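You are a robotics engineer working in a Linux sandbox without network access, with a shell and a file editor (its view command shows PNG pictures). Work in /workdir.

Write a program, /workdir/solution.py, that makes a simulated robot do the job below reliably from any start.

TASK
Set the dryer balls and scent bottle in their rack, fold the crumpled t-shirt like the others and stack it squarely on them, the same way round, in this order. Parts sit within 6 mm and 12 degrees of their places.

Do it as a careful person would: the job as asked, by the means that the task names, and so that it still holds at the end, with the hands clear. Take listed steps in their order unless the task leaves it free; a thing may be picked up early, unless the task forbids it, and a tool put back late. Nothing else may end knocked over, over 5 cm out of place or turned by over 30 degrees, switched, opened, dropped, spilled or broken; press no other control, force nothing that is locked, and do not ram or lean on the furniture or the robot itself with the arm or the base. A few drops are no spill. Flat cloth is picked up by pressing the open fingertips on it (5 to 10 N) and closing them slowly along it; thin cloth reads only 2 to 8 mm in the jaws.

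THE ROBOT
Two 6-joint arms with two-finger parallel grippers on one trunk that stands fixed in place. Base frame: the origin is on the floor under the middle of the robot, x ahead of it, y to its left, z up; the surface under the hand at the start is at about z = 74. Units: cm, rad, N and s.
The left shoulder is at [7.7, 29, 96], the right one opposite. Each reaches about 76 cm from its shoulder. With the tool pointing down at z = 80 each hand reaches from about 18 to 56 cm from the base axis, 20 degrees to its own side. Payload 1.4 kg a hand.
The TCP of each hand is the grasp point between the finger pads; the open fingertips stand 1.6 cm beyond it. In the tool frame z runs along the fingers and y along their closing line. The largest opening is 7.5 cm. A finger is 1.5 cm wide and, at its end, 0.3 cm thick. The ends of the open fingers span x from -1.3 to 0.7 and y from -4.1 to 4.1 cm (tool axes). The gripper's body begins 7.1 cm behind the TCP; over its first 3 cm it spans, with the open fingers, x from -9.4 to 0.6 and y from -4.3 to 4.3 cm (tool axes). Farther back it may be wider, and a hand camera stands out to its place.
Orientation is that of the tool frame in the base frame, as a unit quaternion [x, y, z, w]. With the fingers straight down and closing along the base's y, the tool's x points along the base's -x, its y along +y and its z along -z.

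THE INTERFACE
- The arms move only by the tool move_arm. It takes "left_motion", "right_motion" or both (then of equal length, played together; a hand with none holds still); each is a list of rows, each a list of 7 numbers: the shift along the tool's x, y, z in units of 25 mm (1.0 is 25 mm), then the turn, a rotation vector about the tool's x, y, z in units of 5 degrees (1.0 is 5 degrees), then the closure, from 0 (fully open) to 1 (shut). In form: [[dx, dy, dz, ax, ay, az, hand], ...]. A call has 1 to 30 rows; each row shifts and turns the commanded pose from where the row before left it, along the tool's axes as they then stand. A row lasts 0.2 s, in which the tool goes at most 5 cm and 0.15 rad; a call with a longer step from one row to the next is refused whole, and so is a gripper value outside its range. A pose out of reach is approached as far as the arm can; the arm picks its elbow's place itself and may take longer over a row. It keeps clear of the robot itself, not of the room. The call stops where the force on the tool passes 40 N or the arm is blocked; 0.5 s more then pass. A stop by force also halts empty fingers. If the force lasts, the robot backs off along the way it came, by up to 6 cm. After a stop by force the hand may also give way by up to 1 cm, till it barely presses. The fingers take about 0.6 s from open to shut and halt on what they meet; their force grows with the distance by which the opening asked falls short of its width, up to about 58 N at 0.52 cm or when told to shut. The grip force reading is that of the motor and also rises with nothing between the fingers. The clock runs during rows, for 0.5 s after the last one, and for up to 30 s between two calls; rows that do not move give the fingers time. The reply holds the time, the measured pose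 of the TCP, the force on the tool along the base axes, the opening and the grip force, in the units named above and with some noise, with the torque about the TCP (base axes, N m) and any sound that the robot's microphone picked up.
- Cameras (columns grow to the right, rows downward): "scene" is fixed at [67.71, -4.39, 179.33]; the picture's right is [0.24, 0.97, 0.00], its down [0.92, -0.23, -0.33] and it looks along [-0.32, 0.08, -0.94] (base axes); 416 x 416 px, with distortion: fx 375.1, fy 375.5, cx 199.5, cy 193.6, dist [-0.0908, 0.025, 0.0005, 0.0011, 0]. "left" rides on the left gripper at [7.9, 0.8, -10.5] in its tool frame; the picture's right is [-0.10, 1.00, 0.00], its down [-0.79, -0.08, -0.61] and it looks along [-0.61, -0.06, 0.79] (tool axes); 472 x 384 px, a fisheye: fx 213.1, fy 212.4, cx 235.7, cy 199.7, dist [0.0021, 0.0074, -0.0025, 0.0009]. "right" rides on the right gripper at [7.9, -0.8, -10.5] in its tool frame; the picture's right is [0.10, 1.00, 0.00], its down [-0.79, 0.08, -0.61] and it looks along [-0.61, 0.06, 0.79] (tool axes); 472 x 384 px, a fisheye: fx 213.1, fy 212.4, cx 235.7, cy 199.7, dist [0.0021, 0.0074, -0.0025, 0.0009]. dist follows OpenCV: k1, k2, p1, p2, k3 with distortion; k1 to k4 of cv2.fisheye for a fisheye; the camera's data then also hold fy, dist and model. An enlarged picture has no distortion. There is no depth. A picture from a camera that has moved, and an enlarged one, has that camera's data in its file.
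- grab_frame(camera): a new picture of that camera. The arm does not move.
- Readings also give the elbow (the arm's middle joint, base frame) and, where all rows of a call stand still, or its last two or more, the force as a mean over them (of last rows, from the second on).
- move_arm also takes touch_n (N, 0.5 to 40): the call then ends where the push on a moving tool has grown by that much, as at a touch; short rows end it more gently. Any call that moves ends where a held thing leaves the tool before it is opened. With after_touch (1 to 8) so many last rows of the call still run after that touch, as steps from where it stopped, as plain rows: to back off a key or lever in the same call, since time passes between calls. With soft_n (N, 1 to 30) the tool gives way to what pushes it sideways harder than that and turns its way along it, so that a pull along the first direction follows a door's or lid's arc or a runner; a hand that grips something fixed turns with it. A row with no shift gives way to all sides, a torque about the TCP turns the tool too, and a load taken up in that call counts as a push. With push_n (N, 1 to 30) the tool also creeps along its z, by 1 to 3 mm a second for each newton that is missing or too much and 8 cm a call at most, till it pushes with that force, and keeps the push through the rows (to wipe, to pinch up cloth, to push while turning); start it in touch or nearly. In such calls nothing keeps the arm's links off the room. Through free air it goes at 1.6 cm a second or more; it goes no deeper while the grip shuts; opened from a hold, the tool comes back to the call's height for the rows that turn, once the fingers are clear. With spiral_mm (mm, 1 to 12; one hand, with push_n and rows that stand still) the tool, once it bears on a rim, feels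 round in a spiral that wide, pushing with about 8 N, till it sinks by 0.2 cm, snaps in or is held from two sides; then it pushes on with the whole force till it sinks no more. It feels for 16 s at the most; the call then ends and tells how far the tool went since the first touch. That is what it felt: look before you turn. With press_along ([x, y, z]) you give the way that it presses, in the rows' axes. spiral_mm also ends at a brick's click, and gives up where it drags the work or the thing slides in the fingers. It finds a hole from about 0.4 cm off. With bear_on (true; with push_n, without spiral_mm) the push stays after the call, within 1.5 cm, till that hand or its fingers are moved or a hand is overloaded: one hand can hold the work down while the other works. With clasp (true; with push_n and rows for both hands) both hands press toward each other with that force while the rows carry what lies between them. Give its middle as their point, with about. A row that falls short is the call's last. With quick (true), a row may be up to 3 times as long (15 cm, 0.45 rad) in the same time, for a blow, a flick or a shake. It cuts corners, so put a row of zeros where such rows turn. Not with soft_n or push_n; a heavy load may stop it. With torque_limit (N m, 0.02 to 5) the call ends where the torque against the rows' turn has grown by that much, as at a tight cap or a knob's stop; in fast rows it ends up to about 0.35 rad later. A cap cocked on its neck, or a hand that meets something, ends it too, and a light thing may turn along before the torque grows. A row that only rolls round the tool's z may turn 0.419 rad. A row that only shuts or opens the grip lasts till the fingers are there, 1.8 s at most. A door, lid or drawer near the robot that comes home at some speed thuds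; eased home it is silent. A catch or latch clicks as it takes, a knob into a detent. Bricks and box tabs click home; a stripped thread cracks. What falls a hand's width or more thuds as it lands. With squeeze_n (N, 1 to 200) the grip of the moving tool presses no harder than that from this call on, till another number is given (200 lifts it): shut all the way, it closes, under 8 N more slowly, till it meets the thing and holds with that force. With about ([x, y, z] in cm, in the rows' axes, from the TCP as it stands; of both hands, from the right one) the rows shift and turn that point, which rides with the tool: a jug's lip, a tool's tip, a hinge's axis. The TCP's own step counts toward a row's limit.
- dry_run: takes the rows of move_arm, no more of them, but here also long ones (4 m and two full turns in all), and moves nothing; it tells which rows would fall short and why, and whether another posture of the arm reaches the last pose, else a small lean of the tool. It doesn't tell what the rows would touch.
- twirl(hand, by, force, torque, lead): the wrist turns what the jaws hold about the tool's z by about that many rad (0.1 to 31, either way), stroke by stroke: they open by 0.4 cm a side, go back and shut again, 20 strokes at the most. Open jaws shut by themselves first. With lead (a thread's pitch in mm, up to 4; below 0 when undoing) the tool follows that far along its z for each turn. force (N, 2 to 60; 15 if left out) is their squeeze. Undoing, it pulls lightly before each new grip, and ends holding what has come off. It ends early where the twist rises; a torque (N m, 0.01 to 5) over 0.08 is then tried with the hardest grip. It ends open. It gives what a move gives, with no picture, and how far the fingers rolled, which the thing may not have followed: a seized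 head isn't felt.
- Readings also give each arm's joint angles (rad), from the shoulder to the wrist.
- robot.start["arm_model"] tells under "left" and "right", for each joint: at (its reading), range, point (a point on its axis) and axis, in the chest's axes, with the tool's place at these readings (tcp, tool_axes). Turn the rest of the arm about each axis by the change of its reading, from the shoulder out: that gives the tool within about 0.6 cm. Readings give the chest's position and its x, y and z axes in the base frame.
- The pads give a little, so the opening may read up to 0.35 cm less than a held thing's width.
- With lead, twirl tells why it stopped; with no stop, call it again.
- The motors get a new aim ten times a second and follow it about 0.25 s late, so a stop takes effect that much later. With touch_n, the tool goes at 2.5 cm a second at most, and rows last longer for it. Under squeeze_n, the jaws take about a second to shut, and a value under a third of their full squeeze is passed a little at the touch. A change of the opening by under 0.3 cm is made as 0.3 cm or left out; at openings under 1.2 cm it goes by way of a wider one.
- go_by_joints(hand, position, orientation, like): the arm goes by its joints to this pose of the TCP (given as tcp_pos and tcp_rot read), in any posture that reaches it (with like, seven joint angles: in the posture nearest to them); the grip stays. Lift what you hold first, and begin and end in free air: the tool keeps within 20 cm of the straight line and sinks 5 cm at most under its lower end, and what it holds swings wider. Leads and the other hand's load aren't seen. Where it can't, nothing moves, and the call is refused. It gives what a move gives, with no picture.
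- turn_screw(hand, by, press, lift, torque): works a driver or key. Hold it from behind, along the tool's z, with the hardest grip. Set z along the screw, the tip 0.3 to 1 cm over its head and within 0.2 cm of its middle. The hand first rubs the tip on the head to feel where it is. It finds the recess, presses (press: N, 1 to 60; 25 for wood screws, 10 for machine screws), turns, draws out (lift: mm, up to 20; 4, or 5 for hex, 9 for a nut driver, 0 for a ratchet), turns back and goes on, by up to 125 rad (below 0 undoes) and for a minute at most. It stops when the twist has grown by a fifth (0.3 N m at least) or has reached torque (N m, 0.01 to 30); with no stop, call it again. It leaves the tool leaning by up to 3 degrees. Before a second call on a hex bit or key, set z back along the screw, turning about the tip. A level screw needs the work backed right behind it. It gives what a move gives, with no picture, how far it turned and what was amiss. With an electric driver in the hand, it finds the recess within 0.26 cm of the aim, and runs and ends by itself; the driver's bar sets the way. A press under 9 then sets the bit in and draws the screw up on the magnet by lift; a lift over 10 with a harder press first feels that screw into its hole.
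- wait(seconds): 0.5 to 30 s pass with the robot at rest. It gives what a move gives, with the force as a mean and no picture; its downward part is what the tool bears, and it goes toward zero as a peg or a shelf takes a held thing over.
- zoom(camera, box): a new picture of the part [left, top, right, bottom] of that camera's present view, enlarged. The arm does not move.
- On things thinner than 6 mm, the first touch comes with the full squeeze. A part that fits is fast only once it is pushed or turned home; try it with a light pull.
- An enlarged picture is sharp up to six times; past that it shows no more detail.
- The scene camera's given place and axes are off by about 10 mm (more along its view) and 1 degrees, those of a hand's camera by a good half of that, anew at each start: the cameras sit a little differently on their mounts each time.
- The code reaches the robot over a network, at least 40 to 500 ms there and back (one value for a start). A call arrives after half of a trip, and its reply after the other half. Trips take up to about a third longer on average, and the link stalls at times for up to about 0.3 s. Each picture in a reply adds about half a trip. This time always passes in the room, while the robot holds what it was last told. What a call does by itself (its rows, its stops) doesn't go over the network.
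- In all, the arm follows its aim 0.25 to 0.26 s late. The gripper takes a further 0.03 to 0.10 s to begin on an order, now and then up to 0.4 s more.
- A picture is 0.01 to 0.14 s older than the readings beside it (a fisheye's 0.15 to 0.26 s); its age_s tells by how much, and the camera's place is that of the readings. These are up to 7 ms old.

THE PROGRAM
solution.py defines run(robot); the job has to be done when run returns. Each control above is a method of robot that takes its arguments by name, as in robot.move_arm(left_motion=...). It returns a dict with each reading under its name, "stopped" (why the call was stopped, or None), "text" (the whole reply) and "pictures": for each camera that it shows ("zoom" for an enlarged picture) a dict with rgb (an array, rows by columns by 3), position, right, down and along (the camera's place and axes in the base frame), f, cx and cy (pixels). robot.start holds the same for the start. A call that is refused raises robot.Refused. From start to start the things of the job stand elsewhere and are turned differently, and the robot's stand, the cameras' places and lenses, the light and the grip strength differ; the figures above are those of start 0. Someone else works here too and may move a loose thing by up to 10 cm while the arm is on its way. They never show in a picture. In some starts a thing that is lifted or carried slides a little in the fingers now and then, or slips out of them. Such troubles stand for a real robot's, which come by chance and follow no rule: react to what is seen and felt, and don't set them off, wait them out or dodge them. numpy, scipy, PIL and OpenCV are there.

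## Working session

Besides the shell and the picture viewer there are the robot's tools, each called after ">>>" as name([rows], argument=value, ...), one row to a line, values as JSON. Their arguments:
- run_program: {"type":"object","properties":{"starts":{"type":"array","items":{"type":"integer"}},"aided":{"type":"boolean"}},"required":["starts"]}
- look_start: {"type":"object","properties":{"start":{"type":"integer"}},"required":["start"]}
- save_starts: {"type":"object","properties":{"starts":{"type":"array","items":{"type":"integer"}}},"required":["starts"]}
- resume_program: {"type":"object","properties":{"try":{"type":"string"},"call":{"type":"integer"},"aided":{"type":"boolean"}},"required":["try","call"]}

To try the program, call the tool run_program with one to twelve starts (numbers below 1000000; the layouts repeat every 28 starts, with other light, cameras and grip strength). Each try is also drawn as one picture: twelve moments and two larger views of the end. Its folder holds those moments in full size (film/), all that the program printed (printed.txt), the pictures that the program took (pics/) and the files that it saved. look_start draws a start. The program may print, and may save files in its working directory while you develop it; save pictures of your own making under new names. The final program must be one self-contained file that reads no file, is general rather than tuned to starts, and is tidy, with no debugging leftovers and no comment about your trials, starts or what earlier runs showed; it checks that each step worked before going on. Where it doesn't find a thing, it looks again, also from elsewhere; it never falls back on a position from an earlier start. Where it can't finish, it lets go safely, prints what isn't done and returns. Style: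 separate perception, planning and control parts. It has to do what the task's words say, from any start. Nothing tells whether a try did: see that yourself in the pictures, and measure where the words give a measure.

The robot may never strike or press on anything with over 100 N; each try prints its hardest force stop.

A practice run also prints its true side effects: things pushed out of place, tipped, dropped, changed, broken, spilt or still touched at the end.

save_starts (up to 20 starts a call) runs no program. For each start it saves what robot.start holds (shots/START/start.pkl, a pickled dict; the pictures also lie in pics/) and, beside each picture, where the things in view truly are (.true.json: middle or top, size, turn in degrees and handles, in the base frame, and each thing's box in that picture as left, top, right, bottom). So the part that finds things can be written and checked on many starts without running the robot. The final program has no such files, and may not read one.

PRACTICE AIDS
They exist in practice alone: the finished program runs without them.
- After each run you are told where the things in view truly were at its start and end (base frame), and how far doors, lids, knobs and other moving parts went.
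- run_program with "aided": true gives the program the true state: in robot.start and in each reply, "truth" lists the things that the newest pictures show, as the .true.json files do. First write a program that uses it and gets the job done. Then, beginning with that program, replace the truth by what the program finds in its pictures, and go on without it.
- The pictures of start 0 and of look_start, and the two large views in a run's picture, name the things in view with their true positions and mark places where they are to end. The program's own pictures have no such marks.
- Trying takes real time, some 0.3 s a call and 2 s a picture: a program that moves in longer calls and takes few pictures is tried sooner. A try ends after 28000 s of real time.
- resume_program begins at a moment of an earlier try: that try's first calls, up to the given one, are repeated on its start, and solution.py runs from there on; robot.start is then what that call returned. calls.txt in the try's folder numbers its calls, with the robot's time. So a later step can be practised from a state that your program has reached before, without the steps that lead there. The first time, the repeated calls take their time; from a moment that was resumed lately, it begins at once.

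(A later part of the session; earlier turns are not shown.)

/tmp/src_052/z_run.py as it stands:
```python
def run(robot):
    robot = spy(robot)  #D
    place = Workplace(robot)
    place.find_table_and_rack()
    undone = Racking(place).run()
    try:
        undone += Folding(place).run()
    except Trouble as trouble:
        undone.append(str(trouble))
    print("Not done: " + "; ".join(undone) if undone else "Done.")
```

```bash
cd /workdir; cat src/b_see_cloth.py src/c_eyes.py src/z_run.py
```

```text
def mirrored(half):
    """A symmetric line, from its half on the side of +y, which begins in the middle."""
    half = np.array(half, float)
    return np.vstack([half[:0:-1] * (1, -1), half])


def spaced(corners, step):
    """Points at even steps along the line through the corners, and the normals to their right."""
    run = np.append(0.0, np.cumsum(length(np.diff(corners, axis=0))))
    places = np.linspace(0.0, run[-1], int(run[-1] / step) + 1)
    points = np.column_stack([np.interp(places, run, values) for values in corners.T])
    ahead = np.gradient(points, axis=0)
    return points, ahead[:, ::-1] * (1, -1) / length(ahead)[:, None]


# The flat shirt's frame has its origin between the tips of the collar and heads toward the hem.
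SHIRT_LENGTH, BODY_HALF = 42.5, 15.3
SHOULDER_LINE = mirrored([(1.3, 0.0), (0.9, 3.2), (0.0, 5.2), (1.1, 6.3), (2.3, 8.9), (4.6, 14.0)])
NOTCH, NOTCH_SCALES = mirrored([(1.3, 0.0), (0.9, 3.2), (0.0, 5.2), (1.1, 6.3)]), ((1.0, 1.0), (1.45, 0.95), (1.2, 0.88))
NECK_LINE = mirrored([(1.3, 0.0), (0.9, 3.2), (0.0, 5.2), (1.1, 6.3), (1.9, 8.0)])
SHIRT_OUTLINE = mirrored([(0.0, 0.0), (0.0, 5.2), (4.6, 14.0), (13.0, 23.0), (19.0, 20.0), (19.0, 16.0), (42.5, 15.3), (42.5, 0.0)])
SHIRT_COVER = np.vstack([spaced(SHIRT_OUTLINE, 4.0)[0], list(itertools.product((12, 22, 32), (-8, 0, 8)))])

# A folded shirt's frame has its origin in the middle and heads toward the collar.
FOLDED_OUTLINE = mirrored([(10.2, 0.0), (10.5, 3.0), (11.3, 5.0), (10.1, 6.1), (9.0, 9.0), (0.0, 9.2), (-10.0, 8.6),
                           (-10.7, 5.0), (-11.0, 0.0)])
DUCK = np.array([-4.1, 0.0])
DUCK_OUTLINE = np.array([(-5.1, 0.0) + 3.35 * unit(a) for a in range(50, 311, 20)] +
                        [(-0.9, -0.2) + 2.1 * unit(a) for a in range(-45, 101, 29)])
CLOTH_Z = TABLE_Z + 0.4


def cleaned(likeness):
    return ndimage.binary_opening(cv2.GaussianBlur(np.float32(likeness), (0, 0), 0.8) > 0.5, np.ones((3, 3)))


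def cloth_mask(plan):
    return cleaned(np.maximum(plan.teal(), plan.yellow()))


def depth_map(plan, mask):
    """How deep each cell lies within the mask, or outside it; an unseen cell takes after the nearest seen one."""
    mask = mask[tuple(ndimage.distance_transform_edt(~plan.seen, return_distances=False, return_indices=True))]
    depth = np.where(mask, ndimage.distance_transform_edt(mask) - 0.5, 0.5 - ndimage.distance_transform_edt(~mask))
    return cv2.GaussianBlur(np.float32(depth * plan.step), (0, 0), 0.8)


class Silhouette:
    """A piece of cloth as seen from above."""

    def __init__(self, plan, mask):
        self.plan, self.mask, self.depths = plan, mask, depth_map(plan, mask)
        self.centre, self.area = plan.xy[mask].mean(axis=0), mask.sum() * plan.step ** 2
        contour = max(cv2.findContours(np.uint8(mask), cv2.RETR_EXTERNAL, cv2.CHAIN_APPROX_NONE)[0], key=len)
        self.rim = plan.place(contour[::2, 0, ::-1])
        self.rim += self.depth(self.rim)[:, None] * self.outward(self.rim)
        self.whole = (plan.read(ndimage.binary_erosion(plan.seen, iterations=3), self.rim) < 0.5).sum() < 6
        printed = plan.yellow() * mask
        self.face_up = printed.sum() * plan.step ** 2 > 4.0
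        self.print_centre = np.tensordot(printed, plan.xy) / max(printed.sum(), 1.0)

    def depth(self, xy):
        return self.plan.read(self.depths, xy)

    def outward(self, xy, reach=1.2):
        ring = np.array([unit(a) for a in range(0, 360, 30)])
        way = -self.depth(np.asarray(xy)[..., None, :] + reach * ring) @ ring
        return way / np.maximum(length(way), 1e-6)[..., None]

    def nearest(self, xy):
        return self.rim[length(self.rim - xy).argmin()]

    def corners(self):
        """The places where the rim juts out."""
        jut = 0.5 - self.plan.ring_mean(self.mask, 0.0, 3.0)[0]
        return np.array(self.plan.peaks(jut * (self.mask & (self.depths < self.plan.step)), 0.09, 4.0))

    def sides(self, frame, ahead):
        """Where the rim lies to the right and to the left of a frame's axis, so far along it."""
        local = frame.local(self.rim)
        miss = np.abs(local[:, 0] - ahead)
        across = local[miss < max(0.7, miss.min() + 0.1), 1]
        return np.array([across.min(), across.max()])

    def end(self, frame, across):
        """How far the cloth reaches along a frame's axis, so far to the left of it."""
        return self.sides(Frame(frame.origin, frame.heading + 90), across)[0] * -1


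def find_shirt(view, centre, half, pile):
    """The silhouette of the largest piece of cloth beside the pile, or None."""
    plan = Plan(view, centre, half, CLOTH_Z, 0.25)
    rays = at(plan.xy, CLOTH_Z) - view.position
    from_pile = np.min([pile.distance(view.position + rays * (z - view.position[2]) / rays[..., 2:], PILE_SIZE)
                        for z in (TABLE_Z, PILE_Z)], axis=0)
    for gap in (-99.0, 0.5, 1.5, 3.0):
        labels, count = ndimage.label(cloth_mask(plan) & plan.seen & (from_pile > gap))
        areas = np.bincount(labels[from_pile > 3.0], minlength=count + 1)[1:] * plan.step ** 2
        if count == 0 or areas.max() < 80.0:
            return None
        mask = ndimage.binary_fill_holes(labels == 1 + areas.argmax())
        if (mask & (from_pile < max(gap, -3.0) + 0.5)).sum() * plan.step ** 2 < 6.0:
            break
    return Silhouette(plan, mask)


def snap_frame(shirt, frame, points):
    """The frame near a guess that brings a model's points onto the rim, and by how much they miss it."""
    def misses(change):
        return shirt.depth(Frame(frame.origin + change[:2], frame.heading + change[2]).world(points))

    fit = least_squares(misses, np.zeros(3), loss="soft_l1", f_scale=0.3, x_scale=(1, 1, 4), diff_step=None)
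    return Frame(frame.origin + fit.x[:2], frame.heading + fit.x[2]), np.abs(fit.fun)


def collar_doubt(shirt, frame):
    """How little the cloth at a notch of the rim looks like a collar: a dark rib with a seam, between two sloping shoulders."""
    across, ahead = np.arange(-4.5, 4.6, 0.3), np.arange(-1.5, 3.5, 0.05)
    edge = ahead[(shirt.depth(frame.world(np.dstack(np.meshgrid(ahead, across)))) > 0).argmax(axis=1)]
    points = np.dstack(np.broadcast_arrays(edge[:, None] + np.arange(0.0, 7.0, 0.1), across[:, None]))
    light = ndimage.uniform_filter1d(shirt.plan.read(shirt.plan.light, frame.world(points)), 5, axis=0)
    seam = (ndimage.grey_closing(light, size=(1, 11)) - light)[:, 10:23].max(axis=1)
    rib = np.median(light[:, 25:], axis=1) - light[:, 5:18].mean(axis=1)
    shoulders = shirt.depth(frame.world([(1.2, -8.5), (1.2, 8.5), (5.0, -8.5), (5.0, 8.5)])) * (1, 1, -1, -1)
    lacks = (0.07, 0.03 if shirt.face_up else 0.06) - np.percentile([seam, rib], 35, axis=1)
    return np.clip(lacks, 0.0, 0.1) @ (1.3, 0.8) + 0.06 * np.clip(shoulders, 0.0, 2.0).sum()


def find_collar(shirt):
    """The shirt's frame as its collar tells it, and the doubt about it."""
    line, nape = spaced(NOTCH, 0.4)[0], NOTCH[len(NOTCH) // 2]
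    chest = np.moveaxis(np.mgrid[6:13:3, -6:7:3], 0, -1).reshape(-1, 2)
    guesses, fits = [], []
    for heading in range(0, 360, 5):
        turned = Frame((0, 0), heading)
        costs = np.minimum(np.abs(shirt.depth(shirt.rim[:, None] + turned.world(line - nape))), 1.5).mean(axis=1)
        costs += (shirt.depth(shirt.rim[:, None] + turned.world(chest - nape)) < 0).mean(axis=1)
        guesses += [(costs[k], Frame(shirt.rim[k] - turned.world(nape), heading)) for k in np.argsort(costs)[:12]]
    for _, guess in sorted(guesses, key=first):
        if len(fits) < 8 and all(length(guess.origin - frame.origin) > 4.0 for frame, _ in fits):
            frame, misses = min((snap_frame(shirt, guess, line * scale) for scale in NOTCH_SCALES), key=lambda fit: fit[1].mean())
            fits.append((frame, misses.mean() + collar_doubt(shirt, frame)))
    return min(fits, key=last)


def find_body(shirt):
    """The frame of a shirt that lies roughly open, told by its whole outline, and the mean misfit. Its ends may be tucked in."""
    fits = []
    for heading, tucked in itertools.product(range(0, 360, 15), (0.0, 4.0)):
        end = SHIRT_LENGTH - tucked
        line = np.vstack([spaced(SHOULDER_LINE, 1.0)[0], spaced(mirrored([(end, 0.0), (end, BODY_HALF), (21.0, BODY_HALF)]), 1.5)[0]])
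        frame, misses = snap_frame(shirt, Frame(shirt.centre - end / 2 * unit(heading), heading), line)
        sleeves = shirt.depth(frame.world([(12.0, -BODY_HALF - 2.0), (12.0, BODY_HALF + 2.0)]))
        fits.append((frame, np.minimum(misses, 3.0).mean() + 0.02 * tucked - 0.1 * np.clip(sleeves, -2.0, 0.0).sum()))
    return min(fits, key=last)


def find_neck(shirt):
    """The shirt's frame as the collar tells it and as the body does, each None where it is doubtful."""
    (collar, doubt), (body, misfit) = find_collar(shirt), find_body(shirt)
    log('shirt', shirt.centre, 'area %.0f collar' % shirt.area, collar.origin, '%.0f %.2f body' % (collar.heading, doubt), body.origin, '%.0f %.2f' % (body.heading, misfit), shirt.face_up, ts())  #D
    return collar if doubt < 0.22 and shirt.area > 600.0 else None, body if misfit < 1.35 else None


def body_frame(shirt, collar):
    """The shirt's frame, its axis set through the middle of the body."""
    stations = np.arange(25.0, 38.0, 3.0)
    middles = [shirt.sides(collar, ahead).mean() for ahead in stations]
    slope, start = np.polyfit(np.append(stations, [0.0] * 3), np.append(middles, [0.0] * 3), 1)
    return Frame(collar.world((0.0, start)), collar.heading + math.degrees(math.atan(slope)))


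def lies_flat(shirt, frame, leeway):
    """Whether the body and the sleeves lie spread out. What is folded in later may be curled a little."""
    hem = np.array([shirt.end(frame, across) for across in (-9.0, -4.5, 0.0, 4.5, 9.0)])
    sides = np.abs([shirt.sides(frame, ahead) for ahead in (25.0, 30.0, 35.0, hem.min() - 4.0)]) - BODY_HALF
    across = frame.local(shirt.rim)[:, 1]
    faults = (np.ptp(hem) / 3.0, np.abs(hem - SHIRT_LENGTH - 1.0).max() / 2.7, sides.max() / 2.6, -sides.min() / 3.3,
              (22.0 - min(across.max(), -across.min())) / 5.5)
    log('   flat? hem', hem, 'sides', sides.ravel(), 'area %.0f' % shirt.area, np.array(faults))  #D
    return max(faults) < leeway


def follow_neck(shirt, frame):
    """The frame of a shirt whose neck may have shifted a little, while its hem has stayed."""
    neck, misses = snap_frame(shirt, frame, spaced(NECK_LINE, 0.6)[0])
    if misses.mean() > 0.45 or length(neck.origin - frame.origin) > 4.0:
        return frame
    return Frame(neck.origin, angle_of(frame.world((SHIRT_LENGTH - 3.0, 0.0)) - neck.origin))


def find_crease(view, frame, stations, side):
    """The points (in the frame) where the cloth ends on one side, at those stations along the axis that are in view."""
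    plan = Plan(view, frame.world((np.mean(stations), 11.0 * side)), np.ptp(stations) / 2 + 9.0, CLOTH_Z, 0.2)
    depths, clear, points = depth_map(plan, cloth_mask(plan)), ndimage.binary_erosion(plan.seen, iterations=3), []
    for ahead in stations:
        line = np.array([(ahead, side * across) for across in np.arange(16.0, 5.0, -0.05)])
        edge = (plan.read(depths, frame.world(line)) > 0).argmax()
        if edge > 0 and plan.read(clear, frame.world(line[edge])) > 0.5:
            points.append(line[edge])
    return np.reshape(points, (-1, 2))


def find_package(shirt, heading):
    """The frame and the size of the least rectangle round a folded shirt that heads roughly this way."""
    frames = [Frame(shirt.centre, heading + turn) for turn in np.arange(-20.0, 20.1, 0.5)]
    frame = min(frames, key=lambda frame: np.ptp(np.percentile(frame.local(shirt.rim), (3, 97), axis=0), axis=0).prod())
    ends = np.percentile(frame.local(shirt.rim), (1, 99), axis=0)
    return Frame(frame.world(ends.mean(axis=0)), frame.heading), np.ptp(ends, axis=0)


def jut(shirt, frame, size):
    """By how much a part of a folded shirt sticks out beyond the bulk of its side, at the most."""
    juts = []
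    for quarter in range(4):
        turned = Frame(frame.origin, frame.heading + 90 * quarter)
        side = [shirt.end(turned, across) for across in np.linspace(-0.4, 0.4, 17) * size[1 - quarter % 2]]
        juts.append(turned.local(shirt.rim)[:, 0].max() - np.percentile(side, 60))
    return max(juts)


def package_faults(shirt, frame, size):
    """By how much (about cm) a folded shirt is beyond each of the limits of a neat one."""
    duck = frame.local(shirt.print_centre) if shirt.face_up else np.full(2, 9.0)
    log('   jut %.1f' % jut(shirt, frame, size), 'duck', duck)  #D
    return {"size": np.abs(size - PILE_SIZE).max() - 2.1, "not square": 20.0 * (0.845 - shirt.area / size.prod()),
            "something sticks out": jut(shirt, frame, size) - 1.5, "collar not in the middle": abs(duck[1]) - 2.0,
            "print": abs(duck[0] - DUCK[0]) - 3.0}


def outline_from_above(view, frame, z):
    """How far the cloth at the height z reaches back and right, and ahead and left, in a frame; and where its print lies."""
    plan = Plan(view, frame.origin, 24.0, z, 0.25)
    labels, count = ndimage.label(cloth_mask(plan) & plan.seen)
    if count == 0:
        raise Trouble("the pile is not seen")
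    cloth = Silhouette(plan, ndimage.binary_fill_holes(labels == 1 + np.bincount(labels.ravel())[1:].argmax()))
    return np.percentile(frame.local(cloth.rim), (2, 98), axis=0), frame.local(cloth.print_centre) if cloth.face_up else None


def register(view, points, normals, pivot, spread, bulk=0.0):
    """Fits a rim of teal cloth to the picture, by a shift and a turn (rad) about the pivot of the given spread.

    Cloth that stands up by bulk may hide the rim on its far side. Gives where the pivot truly is, the turn
    as a matrix, and the share of the visible rim that fits."""
    level = points[:, 2].mean()
    plan = Plan(view, points[:, :2].mean(axis=0), np.ptp(points[:, :2], axis=0) / 2 + 9.0, level, 0.2)
    depths, clear = depth_map(plan, cleaned(plan.teal())), ndimage.binary_erosion(plan.seen, iterations=2)
    rays = points - view.position
    slopes = (rays[:, :2] * normals).sum(axis=1) / -rays[:, 2]
    doubt = 0.2 + 0.35 * np.abs(slopes) + bulk * np.maximum(slopes, 0.0) + 0.012 * length(points - pivot)

    def traces(change):
        rays = pivot + change[:3] + (points - pivot) @ turn_about(change[3:]).T - view.position
        return (view.position + rays * (level - view.position[2]) / np.minimum(rays[:, 2:], -0.5))[:, :2]

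    def misses(change, seen):
        return np.append(plan.read(depths, traces(change * spread)) * seen / doubt, 1.5 * change)

    def cost(change):
        places = traces(change * spread)
        miss = np.minimum(np.abs(plan.read(depths, places)) / (doubt + 0.4), 2.0)
        return np.where(plan.read(clear, places) > 0.5, miss, 0.8).mean() + 0.02 * change @ change

    change = min((np.array([x, y, 0, 0, 0, 0]) for x, y in itertools.product(np.linspace(-2.4, 2.4, 13), repeat=2)), key=cost)
    for softness in (2.0, 1.0, 1.0):
        seen = plan.read(clear, traces(change * spread)) > 0.5
        fit = least_squares(misses, change, args=(seen,), loss="cauchy", f_scale=softness, diff_step=None)
        change = fit.x
    share = (np.abs(fit.fun[:-6]) < 1.5)[seen].sum() / max(seen.sum(), 15)
    return pivot + (change * spread)[:3], turn_about((change * spread)[3:]), share


def find_duck(view, centre, half, z):
    """The frame of the folded shirt whose top lies at the height z, told by its print and its outline, and the match."""
    plan = Plan(view, centre, np.add(half, 14.0), z, 0.4)
    teal, yellow = (np.where(plan.seen, values, 0.5) for values in (plan.teal(), plan.yellow()))
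    rim, outward = spaced(FOLDED_OUTLINE, 2.0)
    terms = ((teal, rim - 2.0 * outward, 1.0), (teal, rim + 3.5 * outward, -1.0), (yellow, [(-6.5, 0), (-4, 0), (-0.8, 0)], 0.5))
    ducks = plan.peaks(plan.ring_mean(yellow, 0.0, 2.0)[0] * plan.ring_mean(teal, 5.0, 6.0)[0] * plan.seen, 0.35, 8.0)[:4]
    frames = [Frame(duck - Frame((0, 0), heading).world(DUCK + (back, 0)), heading)
              for duck in ducks for heading in range(0, 360, 4) for back in (-1.0, 0.5)]
    fits = [(frame, sum(weight * plan.read(values, frame.world(spots)).mean() for values, spots, weight in terms) / 1.5)
            for frame in frames]
    return max(fits, key=last, default=(None, 0.0))


def fit_pile(view, pile, spot, spread):
    """Where the view shows a spot on the pile's top, the turn that levels the view, and the match."""
    rim, outward = spaced(FOLDED_OUTLINE, 1.0)
    rim, outward = pile.world(rim), outward @ pile.axes
    faces_camera = ((view.position[:2] - rim) * outward).sum(axis=1) > 0
    duck = pile.world(DUCK_OUTLINE)
    points = np.vstack([at(rim, np.where(faces_camera, TABLE_Z + 0.6, PILE_Z - 0.6)), at(duck, PILE_Z)])
    inward = pile.world(DUCK) - duck
    return register(view, points, np.vstack([outward, 0.1 * inward]), at(pile.world(spot), PILE_Z), spread)


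def stack_fault(bare, stacked, pile, size, duck):
    """How far the shirt lies beside the pile's middle, and by how much it is beyond the limits of a square stack.

    bare and stacked are views from one place, before and after; the shirt has this size and its print at the place duck."""
    frame = find_duck(bare, pile.origin, 6.0, PILE_Z)[0] or pile
    middle, turn, _ = fit_pile(bare, Frame(frame.origin, pile.heading), (0.0, 0.0), (1.5, 1.5, 0.7, 0.05, 0.05, 0.07))
    frame = Frame(middle, pile.heading + angle_of(turn[:, 0]))
    edges, _ = outline_from_above(bare, frame, middle[2] - 0.5)
    overhangs = (outline_from_above(stacked, frame, middle[2] + 1.3)[0] - edges) * [[-1.0], [1.0]]
    seen = outline_from_above(stacked, frame, middle[2] + 3.5)[1]
    shift = np.full(2, 9.0) if seen is None else seen - duck
    log('   overhangs', overhangs.ravel(), 'edges', edges.ravel())  #D
    return shift, max(overhangs.max() - 2.1, (np.abs(shift) + np.abs(size - PILE_SIZE) / 2).max() - 2.5)


class Eyes:
    """Takes the pictures and corrects them for the cameras' errors."""

    def __init__(self, robot, arms):
        self.robot, self.arms = robot, arms
        self.offset = np.zeros(3)
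        self.scene_camera = View(robot.start["pictures"]["scene"])
        self.wood = {name: wood_tone(View(robot.start["pictures"][name])) for name in ("scene", *SIDE)}
        self.mount_errors = {hand: [mount_error(View(robot.start["pictures"][hand]), arms.pose(hand))] for hand in SIDE}

    def _arm_screens(self, hands):
        return [ball for hand in hands for ball in zip(*arm_balls(hand, self.arms.pose(hand)))]

    def _scene_view(self, picture):
        view = View(picture, self.wood["scene"])
        view.position += self.offset
        view.screens = self._arm_screens(SIDE)
        keep(view, self.wood['scene'])  #D
        return view

    def scene(self):
        return self._scene_view(self.robot.grab_frame(camera="scene")["pictures"]["scene"])

    def zoom(self, centre, half):
        """The scene camera's enlarged view of a round patch of the table."""
        rim = at(np.array([unit(a) for a in range(0, 360, 30)]) * half + centre[:2], TABLE_Z + 2) - self.offset
        pixels, most = self.scene_camera.pixels(rim), min(self.scene_camera.lit.shape) - 1
        side = int(min(np.ptp(pixels, axis=0).max(), most))
        left, top = np.clip((pixels.min(axis=0) + pixels.max(axis=0) - side) / 2, 0, most - side).astype(int).tolist()
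        return self._scene_view(self.robot.zoom(camera="scene", box=[left, top, left + side, top + side])["pictures"]["zoom"])

    def hand(self, hand):
        time.sleep(PICTURE_LAG)
        view = View(self.robot.grab_frame(camera=hand)["pictures"][hand], self.wood[hand])
        tool, opening = self.arms.pose(hand), self.arms.opening(hand)
        if opening > 7.4 and len(self.mount_errors[hand]) < 5:
            self.mount_errors[hand].append(mount_error(view, tool))
        view.position += tool.rot @ np.median(self.mount_errors[hand], axis=0)
        view.tool, view.opening, view.screens = tool, opening, self._arm_screens([OTHER[hand]])
        keep(view, self.wood[hand])  #D
        return view


def run(robot):
    robot = spy(robot)  #D
    place, undone = Workplace(robot), {}
    racking = Racking(place)
    for name, stage in (("finding the rack", place.find_table_and_rack), ("racking", racking.run),
                        ("folding", Folding(place, racking).run), ("racking", racking.mend)):
        try:
            undone[name] = stage() or []
        except (Trouble, robot.Refused) as trouble:
            undone[name] = [f"{name} ({trouble})"]
            place.arms.let_go_gently()
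            if place.rack is None:
                break
    place.arms.park()
    undone = sum(undone.values(), [])
    print("Not done: " + "; ".join(undone) if undone else "Done.")
```

```bash
cd /workdir; cat src/g_job.py
```

```text
# ----------------------------------------------------------------------------------------------
# The job
# ----------------------------------------------------------------------------------------------

HOVER = 7.0
BALL_FORCE, BOTTLE_FORCE = 20.0, 50.0


class Workplace:
    """The robot, and what is known about the things on its table."""

    def __init__(self, robot):
        self.arms = Arms(robot)
        self.eyes = Eyes(robot, self.arms)
        self.table = self.rack = self.bottle = self.pile = None
        self.balls, self.filled, self.bottle_seated = [], np.zeros(len(SEATS), bool), False
        self.bottle_axis, self.bottle_handled = UP, False
        self.cloth, self.false_bottles, self.false_balls = np.zeros((0, 2)), [], []

    def window(self):
        """Middle and half size of the table's top."""
        near, far, right, left = self.table
        return np.array([near + far, right + left]) / 2, np.array([far - near, left - right]) / 2 + 2

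    def views(self):
        """Views of the table: first from the scene camera, then from the hands, from one place after the other."""
        self.arms.park()
        yield self.eyes.scene()
        middle = min(self.window()[0][0], 50.0)
        for y in (25.0, 0.0, -25.0, -50.0):
            yield self.eyes.zoom(np.array([middle, y]), 32.0)
        for hand, sides in (("right", (-50.0, -15.0, -70.0)), ("left", (10.0, 40.0))):
            for y in sides:
                self.arms.travel({hand: lookout(hand, (middle, max(y, self.table.left - 108.0), TABLE_Z), 25.0)})
                yield self.eyes.hand(hand)
            self.arms.park()

    def find_table_and_rack(self):
        """Finds both, and tunes the scene camera to the left arm by a close look at the rack."""
        self.arms.park()
        self.table = find_table(self.eyes.scene())
        for view in self.views():
            rack, match = find_rack(view, *self.window(), range(0, 360, 3), 0.3)
            view = self.eyes.zoom(rack.origin, 20.0)
            rack, match = find_rack(view, rack.origin, 8.0, range(0, 360, 2))
            log('rack', rack.origin, rack.heading, match)  #D
            if match < 0.28:
                continue
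            middle, turn, _ = fit_edges(view, rack_edges(view, rack, filled_seats(view, rack)), at(rack.origin, RACK_Z),
                                        (0.8, 0.8, 2.0, 0.01, 0.01, 0.03), 0.3)
            rack = Frame(rack.origin, rack.heading + angle_of(turn[:, 0]))
            self.arms.park(["right"])
            self.arms.travel({"left": lookout("left", at(rack.origin, RACK_Z))})
            view = self.eyes.hand("left")
            close, _ = find_rack(view, rack.origin, 6.0, rack.heading + np.arange(-8, 9, 2))
            guesses = [Frame(origin, rack.heading) for origin in (close.origin, rack.origin)]
            seen, turn, match = max((fit_rack(view, guess, filled_seats(view, guess), (0.0, 0.0)) for guess in guesses), key=last)
            way = (seen - view.tool.pos) @ turn
            log('rack close', view.tool.pos + way, '%.2f' % match, 'scene', middle, tr('rack', view.tool.pos + way))  #D
            if match > 0.5:
                self.rack = Frame(view.tool.pos + way, rack.heading)
                self.eyes.offset += at(self.rack.origin, RACK_Z) - middle
                self.arms.park()
                self.table = find_table(self.eyes.scene())
                return
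        raise Trouble("the rack was not found")

    def look_at_rack(self):
        """Finds the rack anew, with the arms out of the way. Gives the view."""
        self.arms.park()
        view = self.eyes.zoom(self.rack.origin, 27.0)
        self.rack, _ = find_rack(view, self.rack.origin, 13.0, self.rack.heading + np.arange(-60, 61, 1.5))
        self.filled = filled_seats(view, self.rack)
        return view

    def look_at_socket(self):
        """How much it looks like the bottle standing at its socket and like it lying near, and its cap's offset or None."""
        scene = self.look_at_rack()
        socket = at(self.rack.world(SOCKET), RACK_Z - SOCKET_DEPTH)
        close = self.eyes.zoom(socket, 11.0)
        standing, lying = (max(map(first, sightings), default=0.0) for sightings in
                           (upright_bottles(close, socket, 2.5, floor=socket[2]), fallen_bottles(close, socket, 9.0, RACK_Z)))
        log('   cap offset', cap_offset(scene, self.rack, self.filled), '%.2f %.2f' % (standing, lying), tb())  #D
        return standing, lying, cap_offset(scene, self.rack, self.filled)

    def look_for_balls(self):
        self.balls = []
        for view in self.views():
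            if not self.balls:
                plan = Plan(view, *self.window(), TABLE_Z + 2, 0.5)
                self.cloth = plan.xy[::3, ::3][cloth_mask(plan)[::3, ::3]] if not view.fisheye else self.cloth
            known = [*at(np.reshape(self.balls, (-1, 2)), BALL_Z), *at(self.rack.world(SEATS[self.filled]), SEATED_BALL_Z)]
            self.balls += [ball for ball in find_balls(view, self.table, *self.window())
                           if all(view.miss(at(ball, BALL_Z), other) > (4.5 if view.fisheye else 3.3) for other in known)
                           and sum(length(ball - other) < 2.0 for other in self.false_balls) < 3]
            if len(self.balls) + self.filled.sum() >= len(SEATS):
                return

    def look_for_bottle(self):
        def free(xy):
            clear = on_table(self.table, xy, -1.0) & (xy[..., 1] < self.table.left - 2) & (self.rack.distance(xy, RACK_SIZE) > 0.5)
            for ball in self.balls:
                clear &= length(xy - ball) > 3.0
            return clear

        self.bottle = None
        for view in self.views():
            found = []
            for foot, _ in find_bottle(view, *self.window(), free):
                found += upright_bottles(view if view.fisheye else self.eyes.zoom(foot, 8.0), foot, 3.0, free)
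            for foot, axis, _ in find_fallen_bottle(view, *self.window()) * self.bottle_handled:
                middle = foot + BOTTLE_HEIGHT / 2 * axis
                if on_table(self.table, middle[:2], -1.0):
                    floor = RACK_Z if self.rack.distance(middle, RACK_SIZE) < 0 else TABLE_Z
                    found += fallen_bottles(view if view.fisheye else self.eyes.zoom(middle, 9.0), middle, 7.0, floor)
            found = [(score - 0.2 * sum(length(foot - other) < 2.0 for other in self.false_bottles), foot, up) for score, foot, up in found]
            log('bottle candidates', [(round(m, 2), p[:2].round().tolist(), u[2]) for m, p, u in sorted(found, key=first)[::-1][:3]])  #D
            if found and max(found, key=first)[0] > 0.72:
                _, self.bottle, self.bottle_axis = max(found, key=first)
                return

    def look_at_pile(self, distance=20.0):
        """Finds the pile from above, in the readings of the right arm. Gives whether it is there."""
        self.arms.park(["left"])
        self.arms.travel({"right": lookout("right", at(self.pile.origin, PILE_Z), distance)})
        view = self.eyes.hand("right")
        pile, likeness = find_duck(view, self.pile.origin, 14.0, PILE_Z)
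        if likeness < 0.6:
            return False
        for _ in range(2):
            middle, turn, match = fit_pile(view, pile, (0.0, 0.0), (1.5, 1.5, 1.0, 0.07, 0.07, 0.1))
            pile = Frame(middle, pile.heading + angle_of(turn[:, 0]))
        self.pile = Frame(view.tool.pos + (middle - view.tool.pos) @ turn, pile.heading)
        log('pile', self.pile.origin, '%.1f match %.2f %.2f' % (self.pile.heading, likeness, match), tp(self.pile))  #D
        return match > 0.7

    def overlook_pile(self):
        """The right hand's view of the pile from high above."""
        self.arms.travel({"right": overlook("right", at(self.pile.origin, PILE_Z))})
        return self.eyes.hand("right")

    def find_pile(self):
        for view in self.views():
            middle, half = self.window()
            self.pile, likeness = find_duck(view, middle - (0.0, 15.0), half + (0.0, 15.0), PILE_Z)
            if likeness > 0.7 and self.look_at_pile():
                return
        raise Trouble("the pile of folded shirts was not found")

    def look_at_shirt(self):
        """The shirt's silhouette, with the arms out of the way."""
        best = None
        for view in self.views():
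            shirt = find_shirt(view, *self.window(), self.pile)
            if shirt and not view.fisheye:
                reach = length(shirt.rim - shirt.centre).max() + 3.0
                shirt = find_shirt(self.eyes.zoom(shirt.centre, reach), shirt.centre, reach + 3.0, self.pile)
            if shirt and shirt.whole:
                return shirt
            best = max(best, shirt, key=lambda found: found.area if found else 0.0)
        if best is None:
            raise Trouble("the shirt was not found")
        return best

    def obstacles(self, but=None):
        """All that stands on the table, but for the thing at one place."""
        top = np.moveaxis(np.mgrid[-5.6:5.7:1.6, -11.2:11.3:1.6], 0, -1)
        things = [posts(self.balls, BALL_Z + BALL_RADIUS, BALL_RADIUS),
                  posts(self.rack.world(SEATS[self.filled]), SEATED_BALL_Z + BALL_RADIUS, BALL_RADIUS)]
        if self.bottle is not None:
            height = self.bottle[2] + max(BOTTLE_HEIGHT * self.bottle_axis[2], BOTTLE_RADIUS) + 0.5
            line = self.bottle[:2] + np.outer((0.0, 3.0, 6.0), self.bottle_axis[:2])
            things += [posts(line, height, BOTTLE_RADIUS + 0.6)] * (but is not self.bottle)
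        things = np.vstack(things)
        if but is not None:
            things = things[length(things[:, :2] - but[:2]) > 1.0]
        if self.pile is not None:
            things = np.vstack([things, posts(self.pile.world(spaced(FOLDED_OUTLINE, 1.6)[0] * 0.9), PILE_Z, 1.0)])
        return np.vstack([things, posts(self.rack.world(top), RACK_Z - 0.8, 1.0), posts(self.cloth, TABLE_Z + 3.5, 0.6)])


class Racking:
    """Sets the balls and the bottle in the rack."""

    def __init__(self, place):
        self.place, self.arms, self.eyes = place, place.arms, place.eyes
        self.tilts, self.residuals, self.failed = {}, [], []
        self.held_foot, self.held_up, self.bottle_on_rack = None, None, False

    def run(self):
        """Gives what is left undone."""
        place, failures = self.place, {"ball": 0, "bottle": 0}
        for _ in range(14):
            place.look_at_rack()
            place.look_for_balls()
            if not self.bottle_on_rack and failures["bottle"] < 5:
                place.look_for_bottle()
            log('survey', np.array(place.table), 'balls', len(place.balls), place.filled * 1, place.bottle)  #D
            steps = [("ball", seat, SEATS[seat]) for seat in np.flatnonzero(~place.filled)] * (failures["ball"] < 9)
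            steps += [("bottle", None, SOCKET)] * (place.bottle is not None and not place.bottle_seated and failures["bottle"] < 5)
            steps = [step for step in steps if place.balls or step[0] == "bottle"]
            if not steps:
                break
            steps.sort(key=lambda step: (failures[step[0]] // 2, step[0] == "ball", -stretch("left", place.rack.world(step[2]))))
            for kind, seat, _ in steps:
                try:
                    if kind == "bottle" and place.bottle_axis[2] < 0.5:
                        self.stand_bottle_up()
                        break
                    if kind == "bottle":
                        self.seat_bottle()
                    elif place.balls:
                        self.seat_ball(seat)
                except Trouble as trouble:
                    print(f"Racking a {kind}: {trouble}.")
                    failures[kind] += 1
                    self.put_down_all()
                    break
        if self.residuals:
            self.eyes.offset[:2] += np.median(self.residuals, axis=0)
        self.residuals, place.cloth = [], np.zeros((0, 2))
        empty = int((~place.filled).sum())
        place.balls = [ball for ball in place.balls if on_table(place.table, ball)][:empty]
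        return [f"{empty} of the balls not in the rack"] * (empty > 0) + ["the bottle not in the rack"] * (not place.bottle_seated)

    def mend(self):
        """Looks whether all is still in the rack, and puts back what is not. Gives what is left undone."""
        place = self.place
        for _ in range(2):
            standing, _, offset = place.look_at_socket()
            seated = place.bottle_seated and standing > 0.7 and (offset is None or length(offset) < 1.2)
            if seated and place.filled.all():
                return []
        place.bottle_seated = self.bottle_on_rack = seated
        return self.run()

    def put_down_all(self):
        """Sets down whatever a hand still holds, on a free spot or else where it is."""
        arms = self.arms
        for hand in SIDE:
            try:
                if arms.closure[hand] == 1 and arms.opening(hand) > 1.0:
                    self.set_aside(hand)
                elif arms.closure[hand] > 0:
                    arms.shift({hand: (0, 0, max(0.0, SAFE_Z - arms.aim[hand].pos[2]))})
                    arms.set_opening([hand], FULL_OPENING)
            except Trouble as trouble:
                print(f"Putting a thing down: {trouble}.")
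                arms.let_go_gently()
                arms.closure[hand] = 0.0

    def set_aside(self, hand):
        """Sets the held ball or bottle down where both hands reach it. Gives that spot."""
        obstacles, options = self.place.obstacles(), []
        for spot in relay_spots(self.place.table, obstacles)[::3]:
            if self.arms.opening(hand) > 3.5:
                grip = best_grip(hand, at(spot, BALL_Z + 0.3), BALL_HOLD, 6.4, obstacles)
            else:
                grip = best_grip(hand, at(spot, TABLE_Z + BOTTLE_WAIST), BOTTLE_HOLD, 4.0, obstacles, [self.tilts[hand]])
            options += [(grip.score - 0.01 * len(options), grip.pose, spot)] if grip else []
        if not options:
            raise Trouble("there is no free spot on the table")
        _, pose, spot = max(options, key=first)
        self.set_down(hand, pose)
        return spot

    def set_down(self, hand, pose):
        self.arms.travel({hand: raised(pose, 3.0)})
        self.arms.settle({hand: pose.pos + (0, 0, 3.0)}, 0.6, 1)
        self.arms.shift({hand: (0, 0, -3.4 if self.arms.opening(hand) > 3.5 else -4.6)}, 1.0)
        self.let_go(hand)

    def let_go(self, hand):
        self.arms.set_opening([hand], self.arms.opening(hand) + 0.7)
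        self.arms.set_opening([hand], min(self.arms.opening(hand) + 1.2, 6.4))
        self.arms.shift({hand: (0, 0, HOVER)})
        self.arms.closure[hand] = 0.0

    def check_hold(self, hand, width):
        if abs(self.arms.opening(hand) - width) > 0.6:
            raise Trouble(f"nothing is held: the {hand} hand reads {self.arms.opening(hand)} cm")

    def sight_hole(self, hand, spot):
        """The hand's view, where it shows a hole of the rack, and the turn that levels it. Follows a rack that has moved."""
< truncated lines 285-328 >
...)
        target = centre - arms.pose(hand).rot @ BALL_HOLD
        arms.shift({hand: target + 4.0 * UP - arms.pose(hand).pos})
        arms.settle({hand: target + 4.0 * UP}, 0.4, 2, (1, 1, 0))
        centre, match = fit_ball(self.eyes.hand(hand), centre)
        if match < .7 or length(centre - arms.pose(hand).rot @ BALL_HOLD - target) > .8: log('   again', centre - arms.pose(hand).rot @ BALL_HOLD - target, '%.2f' % match)  #D
        if match < 0.25:
            raise Trouble("the ball has gone")
        target = centre - arms.pose(hand).rot @ BALL_HOLD
        arms.settle({hand: target}, 0.45, 1, (1, 1, 0))
        arms.shift({hand: target - arms.pose(hand).pos}, 2.0)
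        arms.settle({hand: target}, 0.6, 2, (0, 0, 1))
        arms.shut([hand], BALL_FORCE)
        self.check_hold(hand, 2 * BALL_RADIUS - 0.25)
        self.failed.pop()

    def seat_ball(self, seat):
        place, arms = self.place, self.arms
        hand, index, grip = self.choose_ball()
        if hand == "right":
            self.take_ball(hand, index, grip)
            spot = self.set_aside(hand)
            place.balls.append(spot)
            hand, index = "left", -1
            grip = best_grip(hand, at(spot, BALL_Z), BALL_HOLD, FULL_OPENING, place.obstacles(spot))
        put = best_grip(hand, at(place.rack.world(SEATS[seat]), SEATED_BALL_Z + 0.3), BALL_HOLD, 6.4, place.obstacles())
        if put is None or grip is None:
            raise Trouble("the seat is out of reach")
        self.take_ball(hand, index, grip)
        arms.travel({hand: raised(put.pose, 5.5)})
        self.check_hold(hand, 2 * BALL_RADIUS - 0.25)
        view, hole, turn = self.sight_hole(hand, SEATS[seat])
        way = (hole - view.tool.pos - view.tool.rot @ BALL_HOLD) @ turn
        target = view.tool.pos + way + (SEATED_BALL_Z - RACK_Z + 0.3) * UP
        arms.shift({hand: target + (0, 0, 2.5) - arms.pose(hand).pos})
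        arms.settle({hand: target}, 0.4, 2, (1, 1, 0))
        arms.shift({hand: target - arms.pose(hand).pos}, 1.5)
        if arms.load(hand) < 3.0:
            arms.settle({hand: target + 0.4 * UP}, 0.6, 1, (0, 0, 1))
        log('   seat', seat, 'tilt', put.tilt, 'score %.1f' % put.score, 'err', arms.pose(hand).pos - target, 'vs plan', target - put.pose.pos)  #D
        self.check_hold(hand, 2 * BALL_RADIUS - 0.25)
        self.let_go(hand)
        place.filled[seat] = True

    # The bottle

    def take_bottle(self, hand, grip):
        place, arms = self.place, self.arms
        self.failed.append(grip.pose)
        arms.park([OTHER[hand]])
        arms.travel({hand: raised(grip.pose, HOVER)})
        view = self.eyes.hand(hand)
        guesses = [foot for foot, _ in find_bottle(view, place.bottle, 4.0)[:2]] + [place.bottle]
        foot, up, match = max((fit_bottle(view, guess, 0.7) for guess in guesses), key=last)
        log('bottle', hand, place.bottle, 'tilt', grip.tilt, 'score %.1f' % grip.score, 'seen', foot - place.bottle, '%.2f' % match, tr('bottle', foot))  #D
        if match < 0.65:
            place.false_bottles.append(place.bottle)
            self.bottle_on_rack = False
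            raise Trouble("the bottle is not where it was")
        self.tilts[hand] = grip.tilt
        self.grasp_bottle(hand, foot, up)
        self.failed.pop()

    def stand_bottle_up(self):
        """Takes the fallen bottle across its body, turns the hand by a right angle and sets the bottle on its foot."""
        place, arms = self.place, self.arms
        foot, axis, obstacles = place.bottle, place.bottle_axis, place.obstacles(place.bottle)
        plans = [(righting_grips(hand, foot + FALLEN_WAIST * axis, axis, spot, obstacles, self.failed), hand)
                 for spot in relay_spots(place.table, obstacles)[::6] for hand in SIDE]
        plans = [(*plan, hand) for plan, hand in plans if plan]
        if not plans:
            raise Trouble("the fallen bottle is out of reach")
        _, take, put, hand = max(plans, key=first)
        self.failed.append(take.pose)
        arms.park([OTHER[hand]])
        arms.travel({hand: raised(take.pose, HOVER)})
        view = self.eyes.hand(hand)
        guesses = find_fallen_bottle(view, foot + BOTTLE_HEIGHT / 2 * axis, 7.0, foot[2] - BOTTLE_RADIUS)[:2] + [(foot, axis, None)]
        foot, axis, match = max((fit_bottle(view, guess, 0.6, way, 0.12) for guess, way, _ in guesses), key=last)
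        log('fallen', hand, place.bottle, place.bottle_axis, 'tilt', take.tilt, 'score %.1f' % take.score, 'seen', foot - place.bottle, axis, '%.2f' % match, tr('bottle', foot + 3.2 * axis))  #D
        if match < 0.55 or axis @ place.bottle_axis < 0.9:
            place.false_bottles.append(place.bottle)
            raise Trouble("the fallen bottle is not where it was")
        self.tilts[hand] = put.tilt
        self.grasp_bottle(hand, foot, axis, FALLEN_WAIST, FALLEN_HOLD, 0.45)
        self.set_down(hand, put.pose)

    def grasp_bottle(self, hand, foot, up, waist=BOTTLE_WAIST, hold=BOTTLE_HOLD, least_match=0.6):
        """Comes down on the bottle in two steps, looking at it after each, and shuts."""
        place, arms = self.place, self.arms
        place.bottle, place.bottle_axis, place.bottle_handled, self.bottle_on_rack = None, UP, True, False
        arms.plan_opening([hand], 6.0 if up[2] > 0.5 else 5.0)
        for height in (4.5, 0.0):
            target = foot + waist * up + height * UP - arms.pose(hand).rot @ hold
            arms.shift({hand: target - arms.pose(hand).pos}, 2.0)
            arms.settle({hand: target}, 0.35, 2)
            foot, up, match = fit_bottle(self.eyes.hand(hand), foot, 0.5, up)
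            if match < .8: log('   again', foot + waist * up + height * UP - arms.pose(hand).rot @ hold - arms.pose(hand).pos, '%.2f' % match)  #D
            if match < least_match:
                raise Trouble("the bottle has gone")
        tool = arms.pose(hand)
        arms.shut([hand], BOTTLE_FORCE)
        self.check_hold(hand, 2 * BOTTLE_RADIUS - 0.1)
        self.held_foot, self.held_up = (foot - tool.pos) @ tool.rot * (1, 0, 1), up @ tool.rot * (1, 0, 1)
        self.held_up /= length(self.held_up)

    def way_to_socket(self, in_air=False):
        """The true way from the held bottle's foot to the socket's mouth, and the bottle's axis; it may have slid."""
        self.check_hold("left", 2 * BOTTLE_RADIUS - 0.1)
        view, hole, turn = self.sight_hole("left", SOCKET)
        tool = view.tool
        foot, up = tool.pos + tool.rot @ self.held_foot, tool.rot @ self.held_up
        fits = [fit_bottle(view, foot, spread, up, sway) for spread, sway in ((0.3, 0.04), (0.6, 0.15))]
        slid = last(fits[1]) > last(fits[0]) + 0.1
        if last(fits[int(slid)]) > 0.6:
            foot, up, _ = fits[int(slid)]
        log('   way', (hole - foot) @ turn, 'slid', (foot - view.tool.pos) @ view.tool.rot - self.held_foot, 'up', up @ turn, '%.2f %.2f' % (fits[0][2], fits[1][2]), tb())  #D
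        if in_air and slid:
            self.held_foot, self.held_up = (foot - tool.pos) @ tool.rot, up @ tool.rot
        return (hole - foot) @ turn, up @ turn

    def camera_side(self):
        return -at(unit(yaw_and_lean(self.arms.aim["left"].rot)[0]), 0.0)

    def slanted(self, up, slant, most=22.0):
        """The hand's pose that turns the held bottle about its foot, till it leans to the camera by the angle slant."""
        aim, back = self.arms.aim["left"], self.camera_side()
        turn = turn_about(np.cross(UP, back) * math.radians(np.clip(slant - math.degrees(math.asin(up @ back)), -most, most)))
        foot = aim.pos + aim.rot @ self.held_foot
        return Pose(foot + turn @ (aim.pos - foot), turn @ aim.rot)

    def right_bottle(self, up, slant):
        """Sets the bottle upright in its socket, pressing it down; it leans hardly more than by the slant it came with."""
        arms, back = self.arms, self.camera_side()
        slack = (arms.aim["left"].pos - arms.pose("left").pos) @ back
        pose = shifted(self.slanted(up, 0, slant + 3.0), -0.6 * slack * back - 0.8 * UP * (arms.load("left") < 8.0))
        log('   right', reachable("left", pose, 0.03), 'slack %.1f' % slack)  #D
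        arms.move({"left": [pose]}, 1.0)

    def seat_bottle(self):
        """Takes the bottle to its socket, by way of a better spot on the table if the hand would have to lean much."""
        place, arms = self.place, self.arms
        socket, obstacles = at(place.rack.world(SOCKET), RACK_Z - SOCKET_DEPTH), place.obstacles(place.bottle)
        direct = bottle_grips("left", place.bottle, socket, obstacles, self.failed, BOTTLE_SLANTS)
        alone = best_grip("left", socket + BOTTLE_WAIST * UP, BOTTLE_HOLD, 4.0, obstacles, np.add(TILTS, BOTTLE_SLANTS[0]))
        if alone is None:
            raise Trouble("the bottle's socket is out of reach")
        if direct is None or direct[0] < alone.score - 0.1:
            relays = []
            for spot in at(relay_spots(place.table, obstacles)[::5], TABLE_Z):
                onward = bottle_grips("left", spot, socket, obstacles, self.failed, BOTTLE_SLANTS)
                for hand in SIDE:
                    there = bottle_grips(hand, place.bottle, spot, obstacles, self.failed)
                    if there and onward:
                        relays.append((min(there[0], onward[0]), hand, there, onward, spot))
                if relays and max(relays, key=first)[0] > alone.score - 0.1:
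                    break
            if relays and (direct is None or max(relays, key=first)[0] > direct[0] + 0.2):
                _, hand, (_, take, put), direct, spot = max(relays, key=first)
                self.take_bottle(hand, take)
                self.set_down(hand, put.pose)
                place.bottle = spot
        if direct is None:
            raise Trouble("the bottle is out of reach")
        _, take, put = direct
        slant = put.tilt - take.tilt
        self.take_bottle("left", take)
        arms.travel({"left": raised(put.pose, SOCKET_DEPTH + 4.0)})
        log('   socket tilt', put.tilt, slant, 'score %.1f' % put.score, 'foot', self.held_foot)  #D
        self.insert_bottle(slant)
        for tries in range(4):
            self.let_go("left")
            foot, up = self.inspect_socket(0.7 + 0.2 * tries)
            if place.bottle_seated or not self.bottle_on_rack or tries == 3:
                break
            arms.move({"left": [Pose(arms.aim["left"].pos, put.pose.rot)]})
            self.grasp_bottle("left", foot, up)
            way, up = self.way_to_socket()
            if tries == 1 or length(way[:2]) > 1.2:
                self.insert_bottle(slant)
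            else:
                self.right_bottle(up, slant)
        if not place.bottle_seated:
            raise Trouble("the bottle does not stand in its socket")

    def inspect_socket(self, leeway):
        """Tells from above whether the bottle stands right in its socket, wrong, or not there. Gives its foot and axis."""
        place = self.place
        view, hole, turn = self.sight_hole("left", SOCKET)
        fits = [fit_bottle(view, hole - depth * turn[:, 2], spread, turn[:, 2], sway)
                for depth, spread, sway in ((SOCKET_DEPTH, 0.15, 0.05), (0.8, 0.4, 0.2))]
        foot, up, match = fits[int(last(fits[1]) > last(fits[0]) + 0.12)]
        top = (foot + BOTTLE_HEIGHT * up - hole) @ turn
        log('   socket: top', top, up @ turn, '%.2f %.2f' % (fits[0][2], fits[1][2]), tb())  #D
        pose, askew = self.arms.aim["left"], length(top[:2])
        standing, lying, offset = place.look_at_socket()
        from_hand = match > 0.55 and top[2] > 4.5 and (standing > min(lying, 0.72) or match > 0.88)
        from_above = standing > 0.82 and offset is not None
        self.bottle_on_rack = from_hand or from_above
        if match > 0.65 and askew < leeway:
            place.bottle_seated = self.bottle_on_rack and top[2] < BOTTLE_HEIGHT - 0.5 and (offset is None or length(offset) < 0.95)
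        else:
            place.bottle_seated = from_above and length(offset) < 0.65 and (match < 0.8 or askew < 1.4)
        place.bottle = at(place.rack.world(SOCKET), RACK_Z - SOCKET_DEPTH) if self.bottle_on_rack else None
        if place.bottle_seated or not self.bottle_on_rack:
            return foot, up
        self.arms.travel({"left": pose})
        if offset is None or askew > leeway or top[2] > BOTTLE_HEIGHT - 0.5:
            return foot, up
        view, hole, turn = self.sight_hole("left", SOCKET)
        up = at(offset, (CAP_FOOT + BOTTLE_HEIGHT) / 2)
        return fit_bottle(view, hole - SOCKET_DEPTH * turn[:, 2], 0.2, turn @ up / length(up))[:2]

    def lift_bottle(self):
        """Lifts the bottle clear of the rack. The arm first gives up its pull, which would drag the rack along."""
        arms = self.arms
        rise = RACK_Z + BOTTLE_WAIST + 4.0 - arms.aim["left"].pos[2]
        if rise > 2.0:
            arms.shift({"left": at(0.75 * (arms.pose("left").pos - arms.aim["left"].pos), 0.5)}, 1.0)
        arms.shift({"left": max(0.0, rise) * UP})

    def insert_bottle(self, slant):
        """Dips the low edge of the slanted bottle into the socket and draws it down the wall, which centres it."""
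        arms, back = self.arms, self.camera_side()
        for short, aside in ((0.8, 0.0), (0.6, 0.0), (1.1, 0.3), (0.5, -0.3)):
            self.lift_bottle()
            way, up = self.way_to_socket(in_air=True)
            arms.move({"left": [shifted(self.slanted(up, slant), way + 2.6 * UP - 0.8 * back)]}, 1.5)
            mouth = self.way_to_socket(in_air=True)[0] + arms.pose("left").pos
            arms.settle({"left": mouth + 1.1 * UP - short * back + aside * np.cross(UP, back)}, 0.15, 4, (1, 1, 0.6))
            arms.shift({"left": (mouth[2] - 0.6 - arms.pose("left").pos[2]) * UP}, 0.5)
            touch = arms.pose("left").pos[2]
            log('   down', arms.pose("left").pos - mouth, arms.reading['left_ft_force'])  #D
            for _ in range(7):
                moved = arms.pose("left").pos - mouth
                if touch - arms.pose("left").pos[2] > 0.85 or moved[2] < -1.5 or moved @ back > 0.7:
                    break
                arms.shift({"left": 0.7 * back + np.interp(arms.load("left"), (3.0, 5.0, 8.0), (-0.45, -0.2, 0.25)) * UP}, 0.35)
            log('   swept', _, arms.pose("left").pos - mouth, arms.reading['left_ft_force'])  #D
            way, up = self.way_to_socket()
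            drop, depth = touch - arms.pose("left").pos[2], mouth[2] - arms.pose("left").pos[2]
            seen_inside = way @ back > 0.1 and way[2] > 0.3 and np.average((way[2], depth, drop + 0.3), weights=(1, 1, 2)) > 0.65
            if seen_inside or (drop > 0.75 and depth > 0.75 and way @ back > -0.5 and length(way[:2]) < 1.9):
                self.right_bottle(up, slant)
                return
        self.lift_bottle()
        raise Trouble("the bottle does not go into its socket")
```

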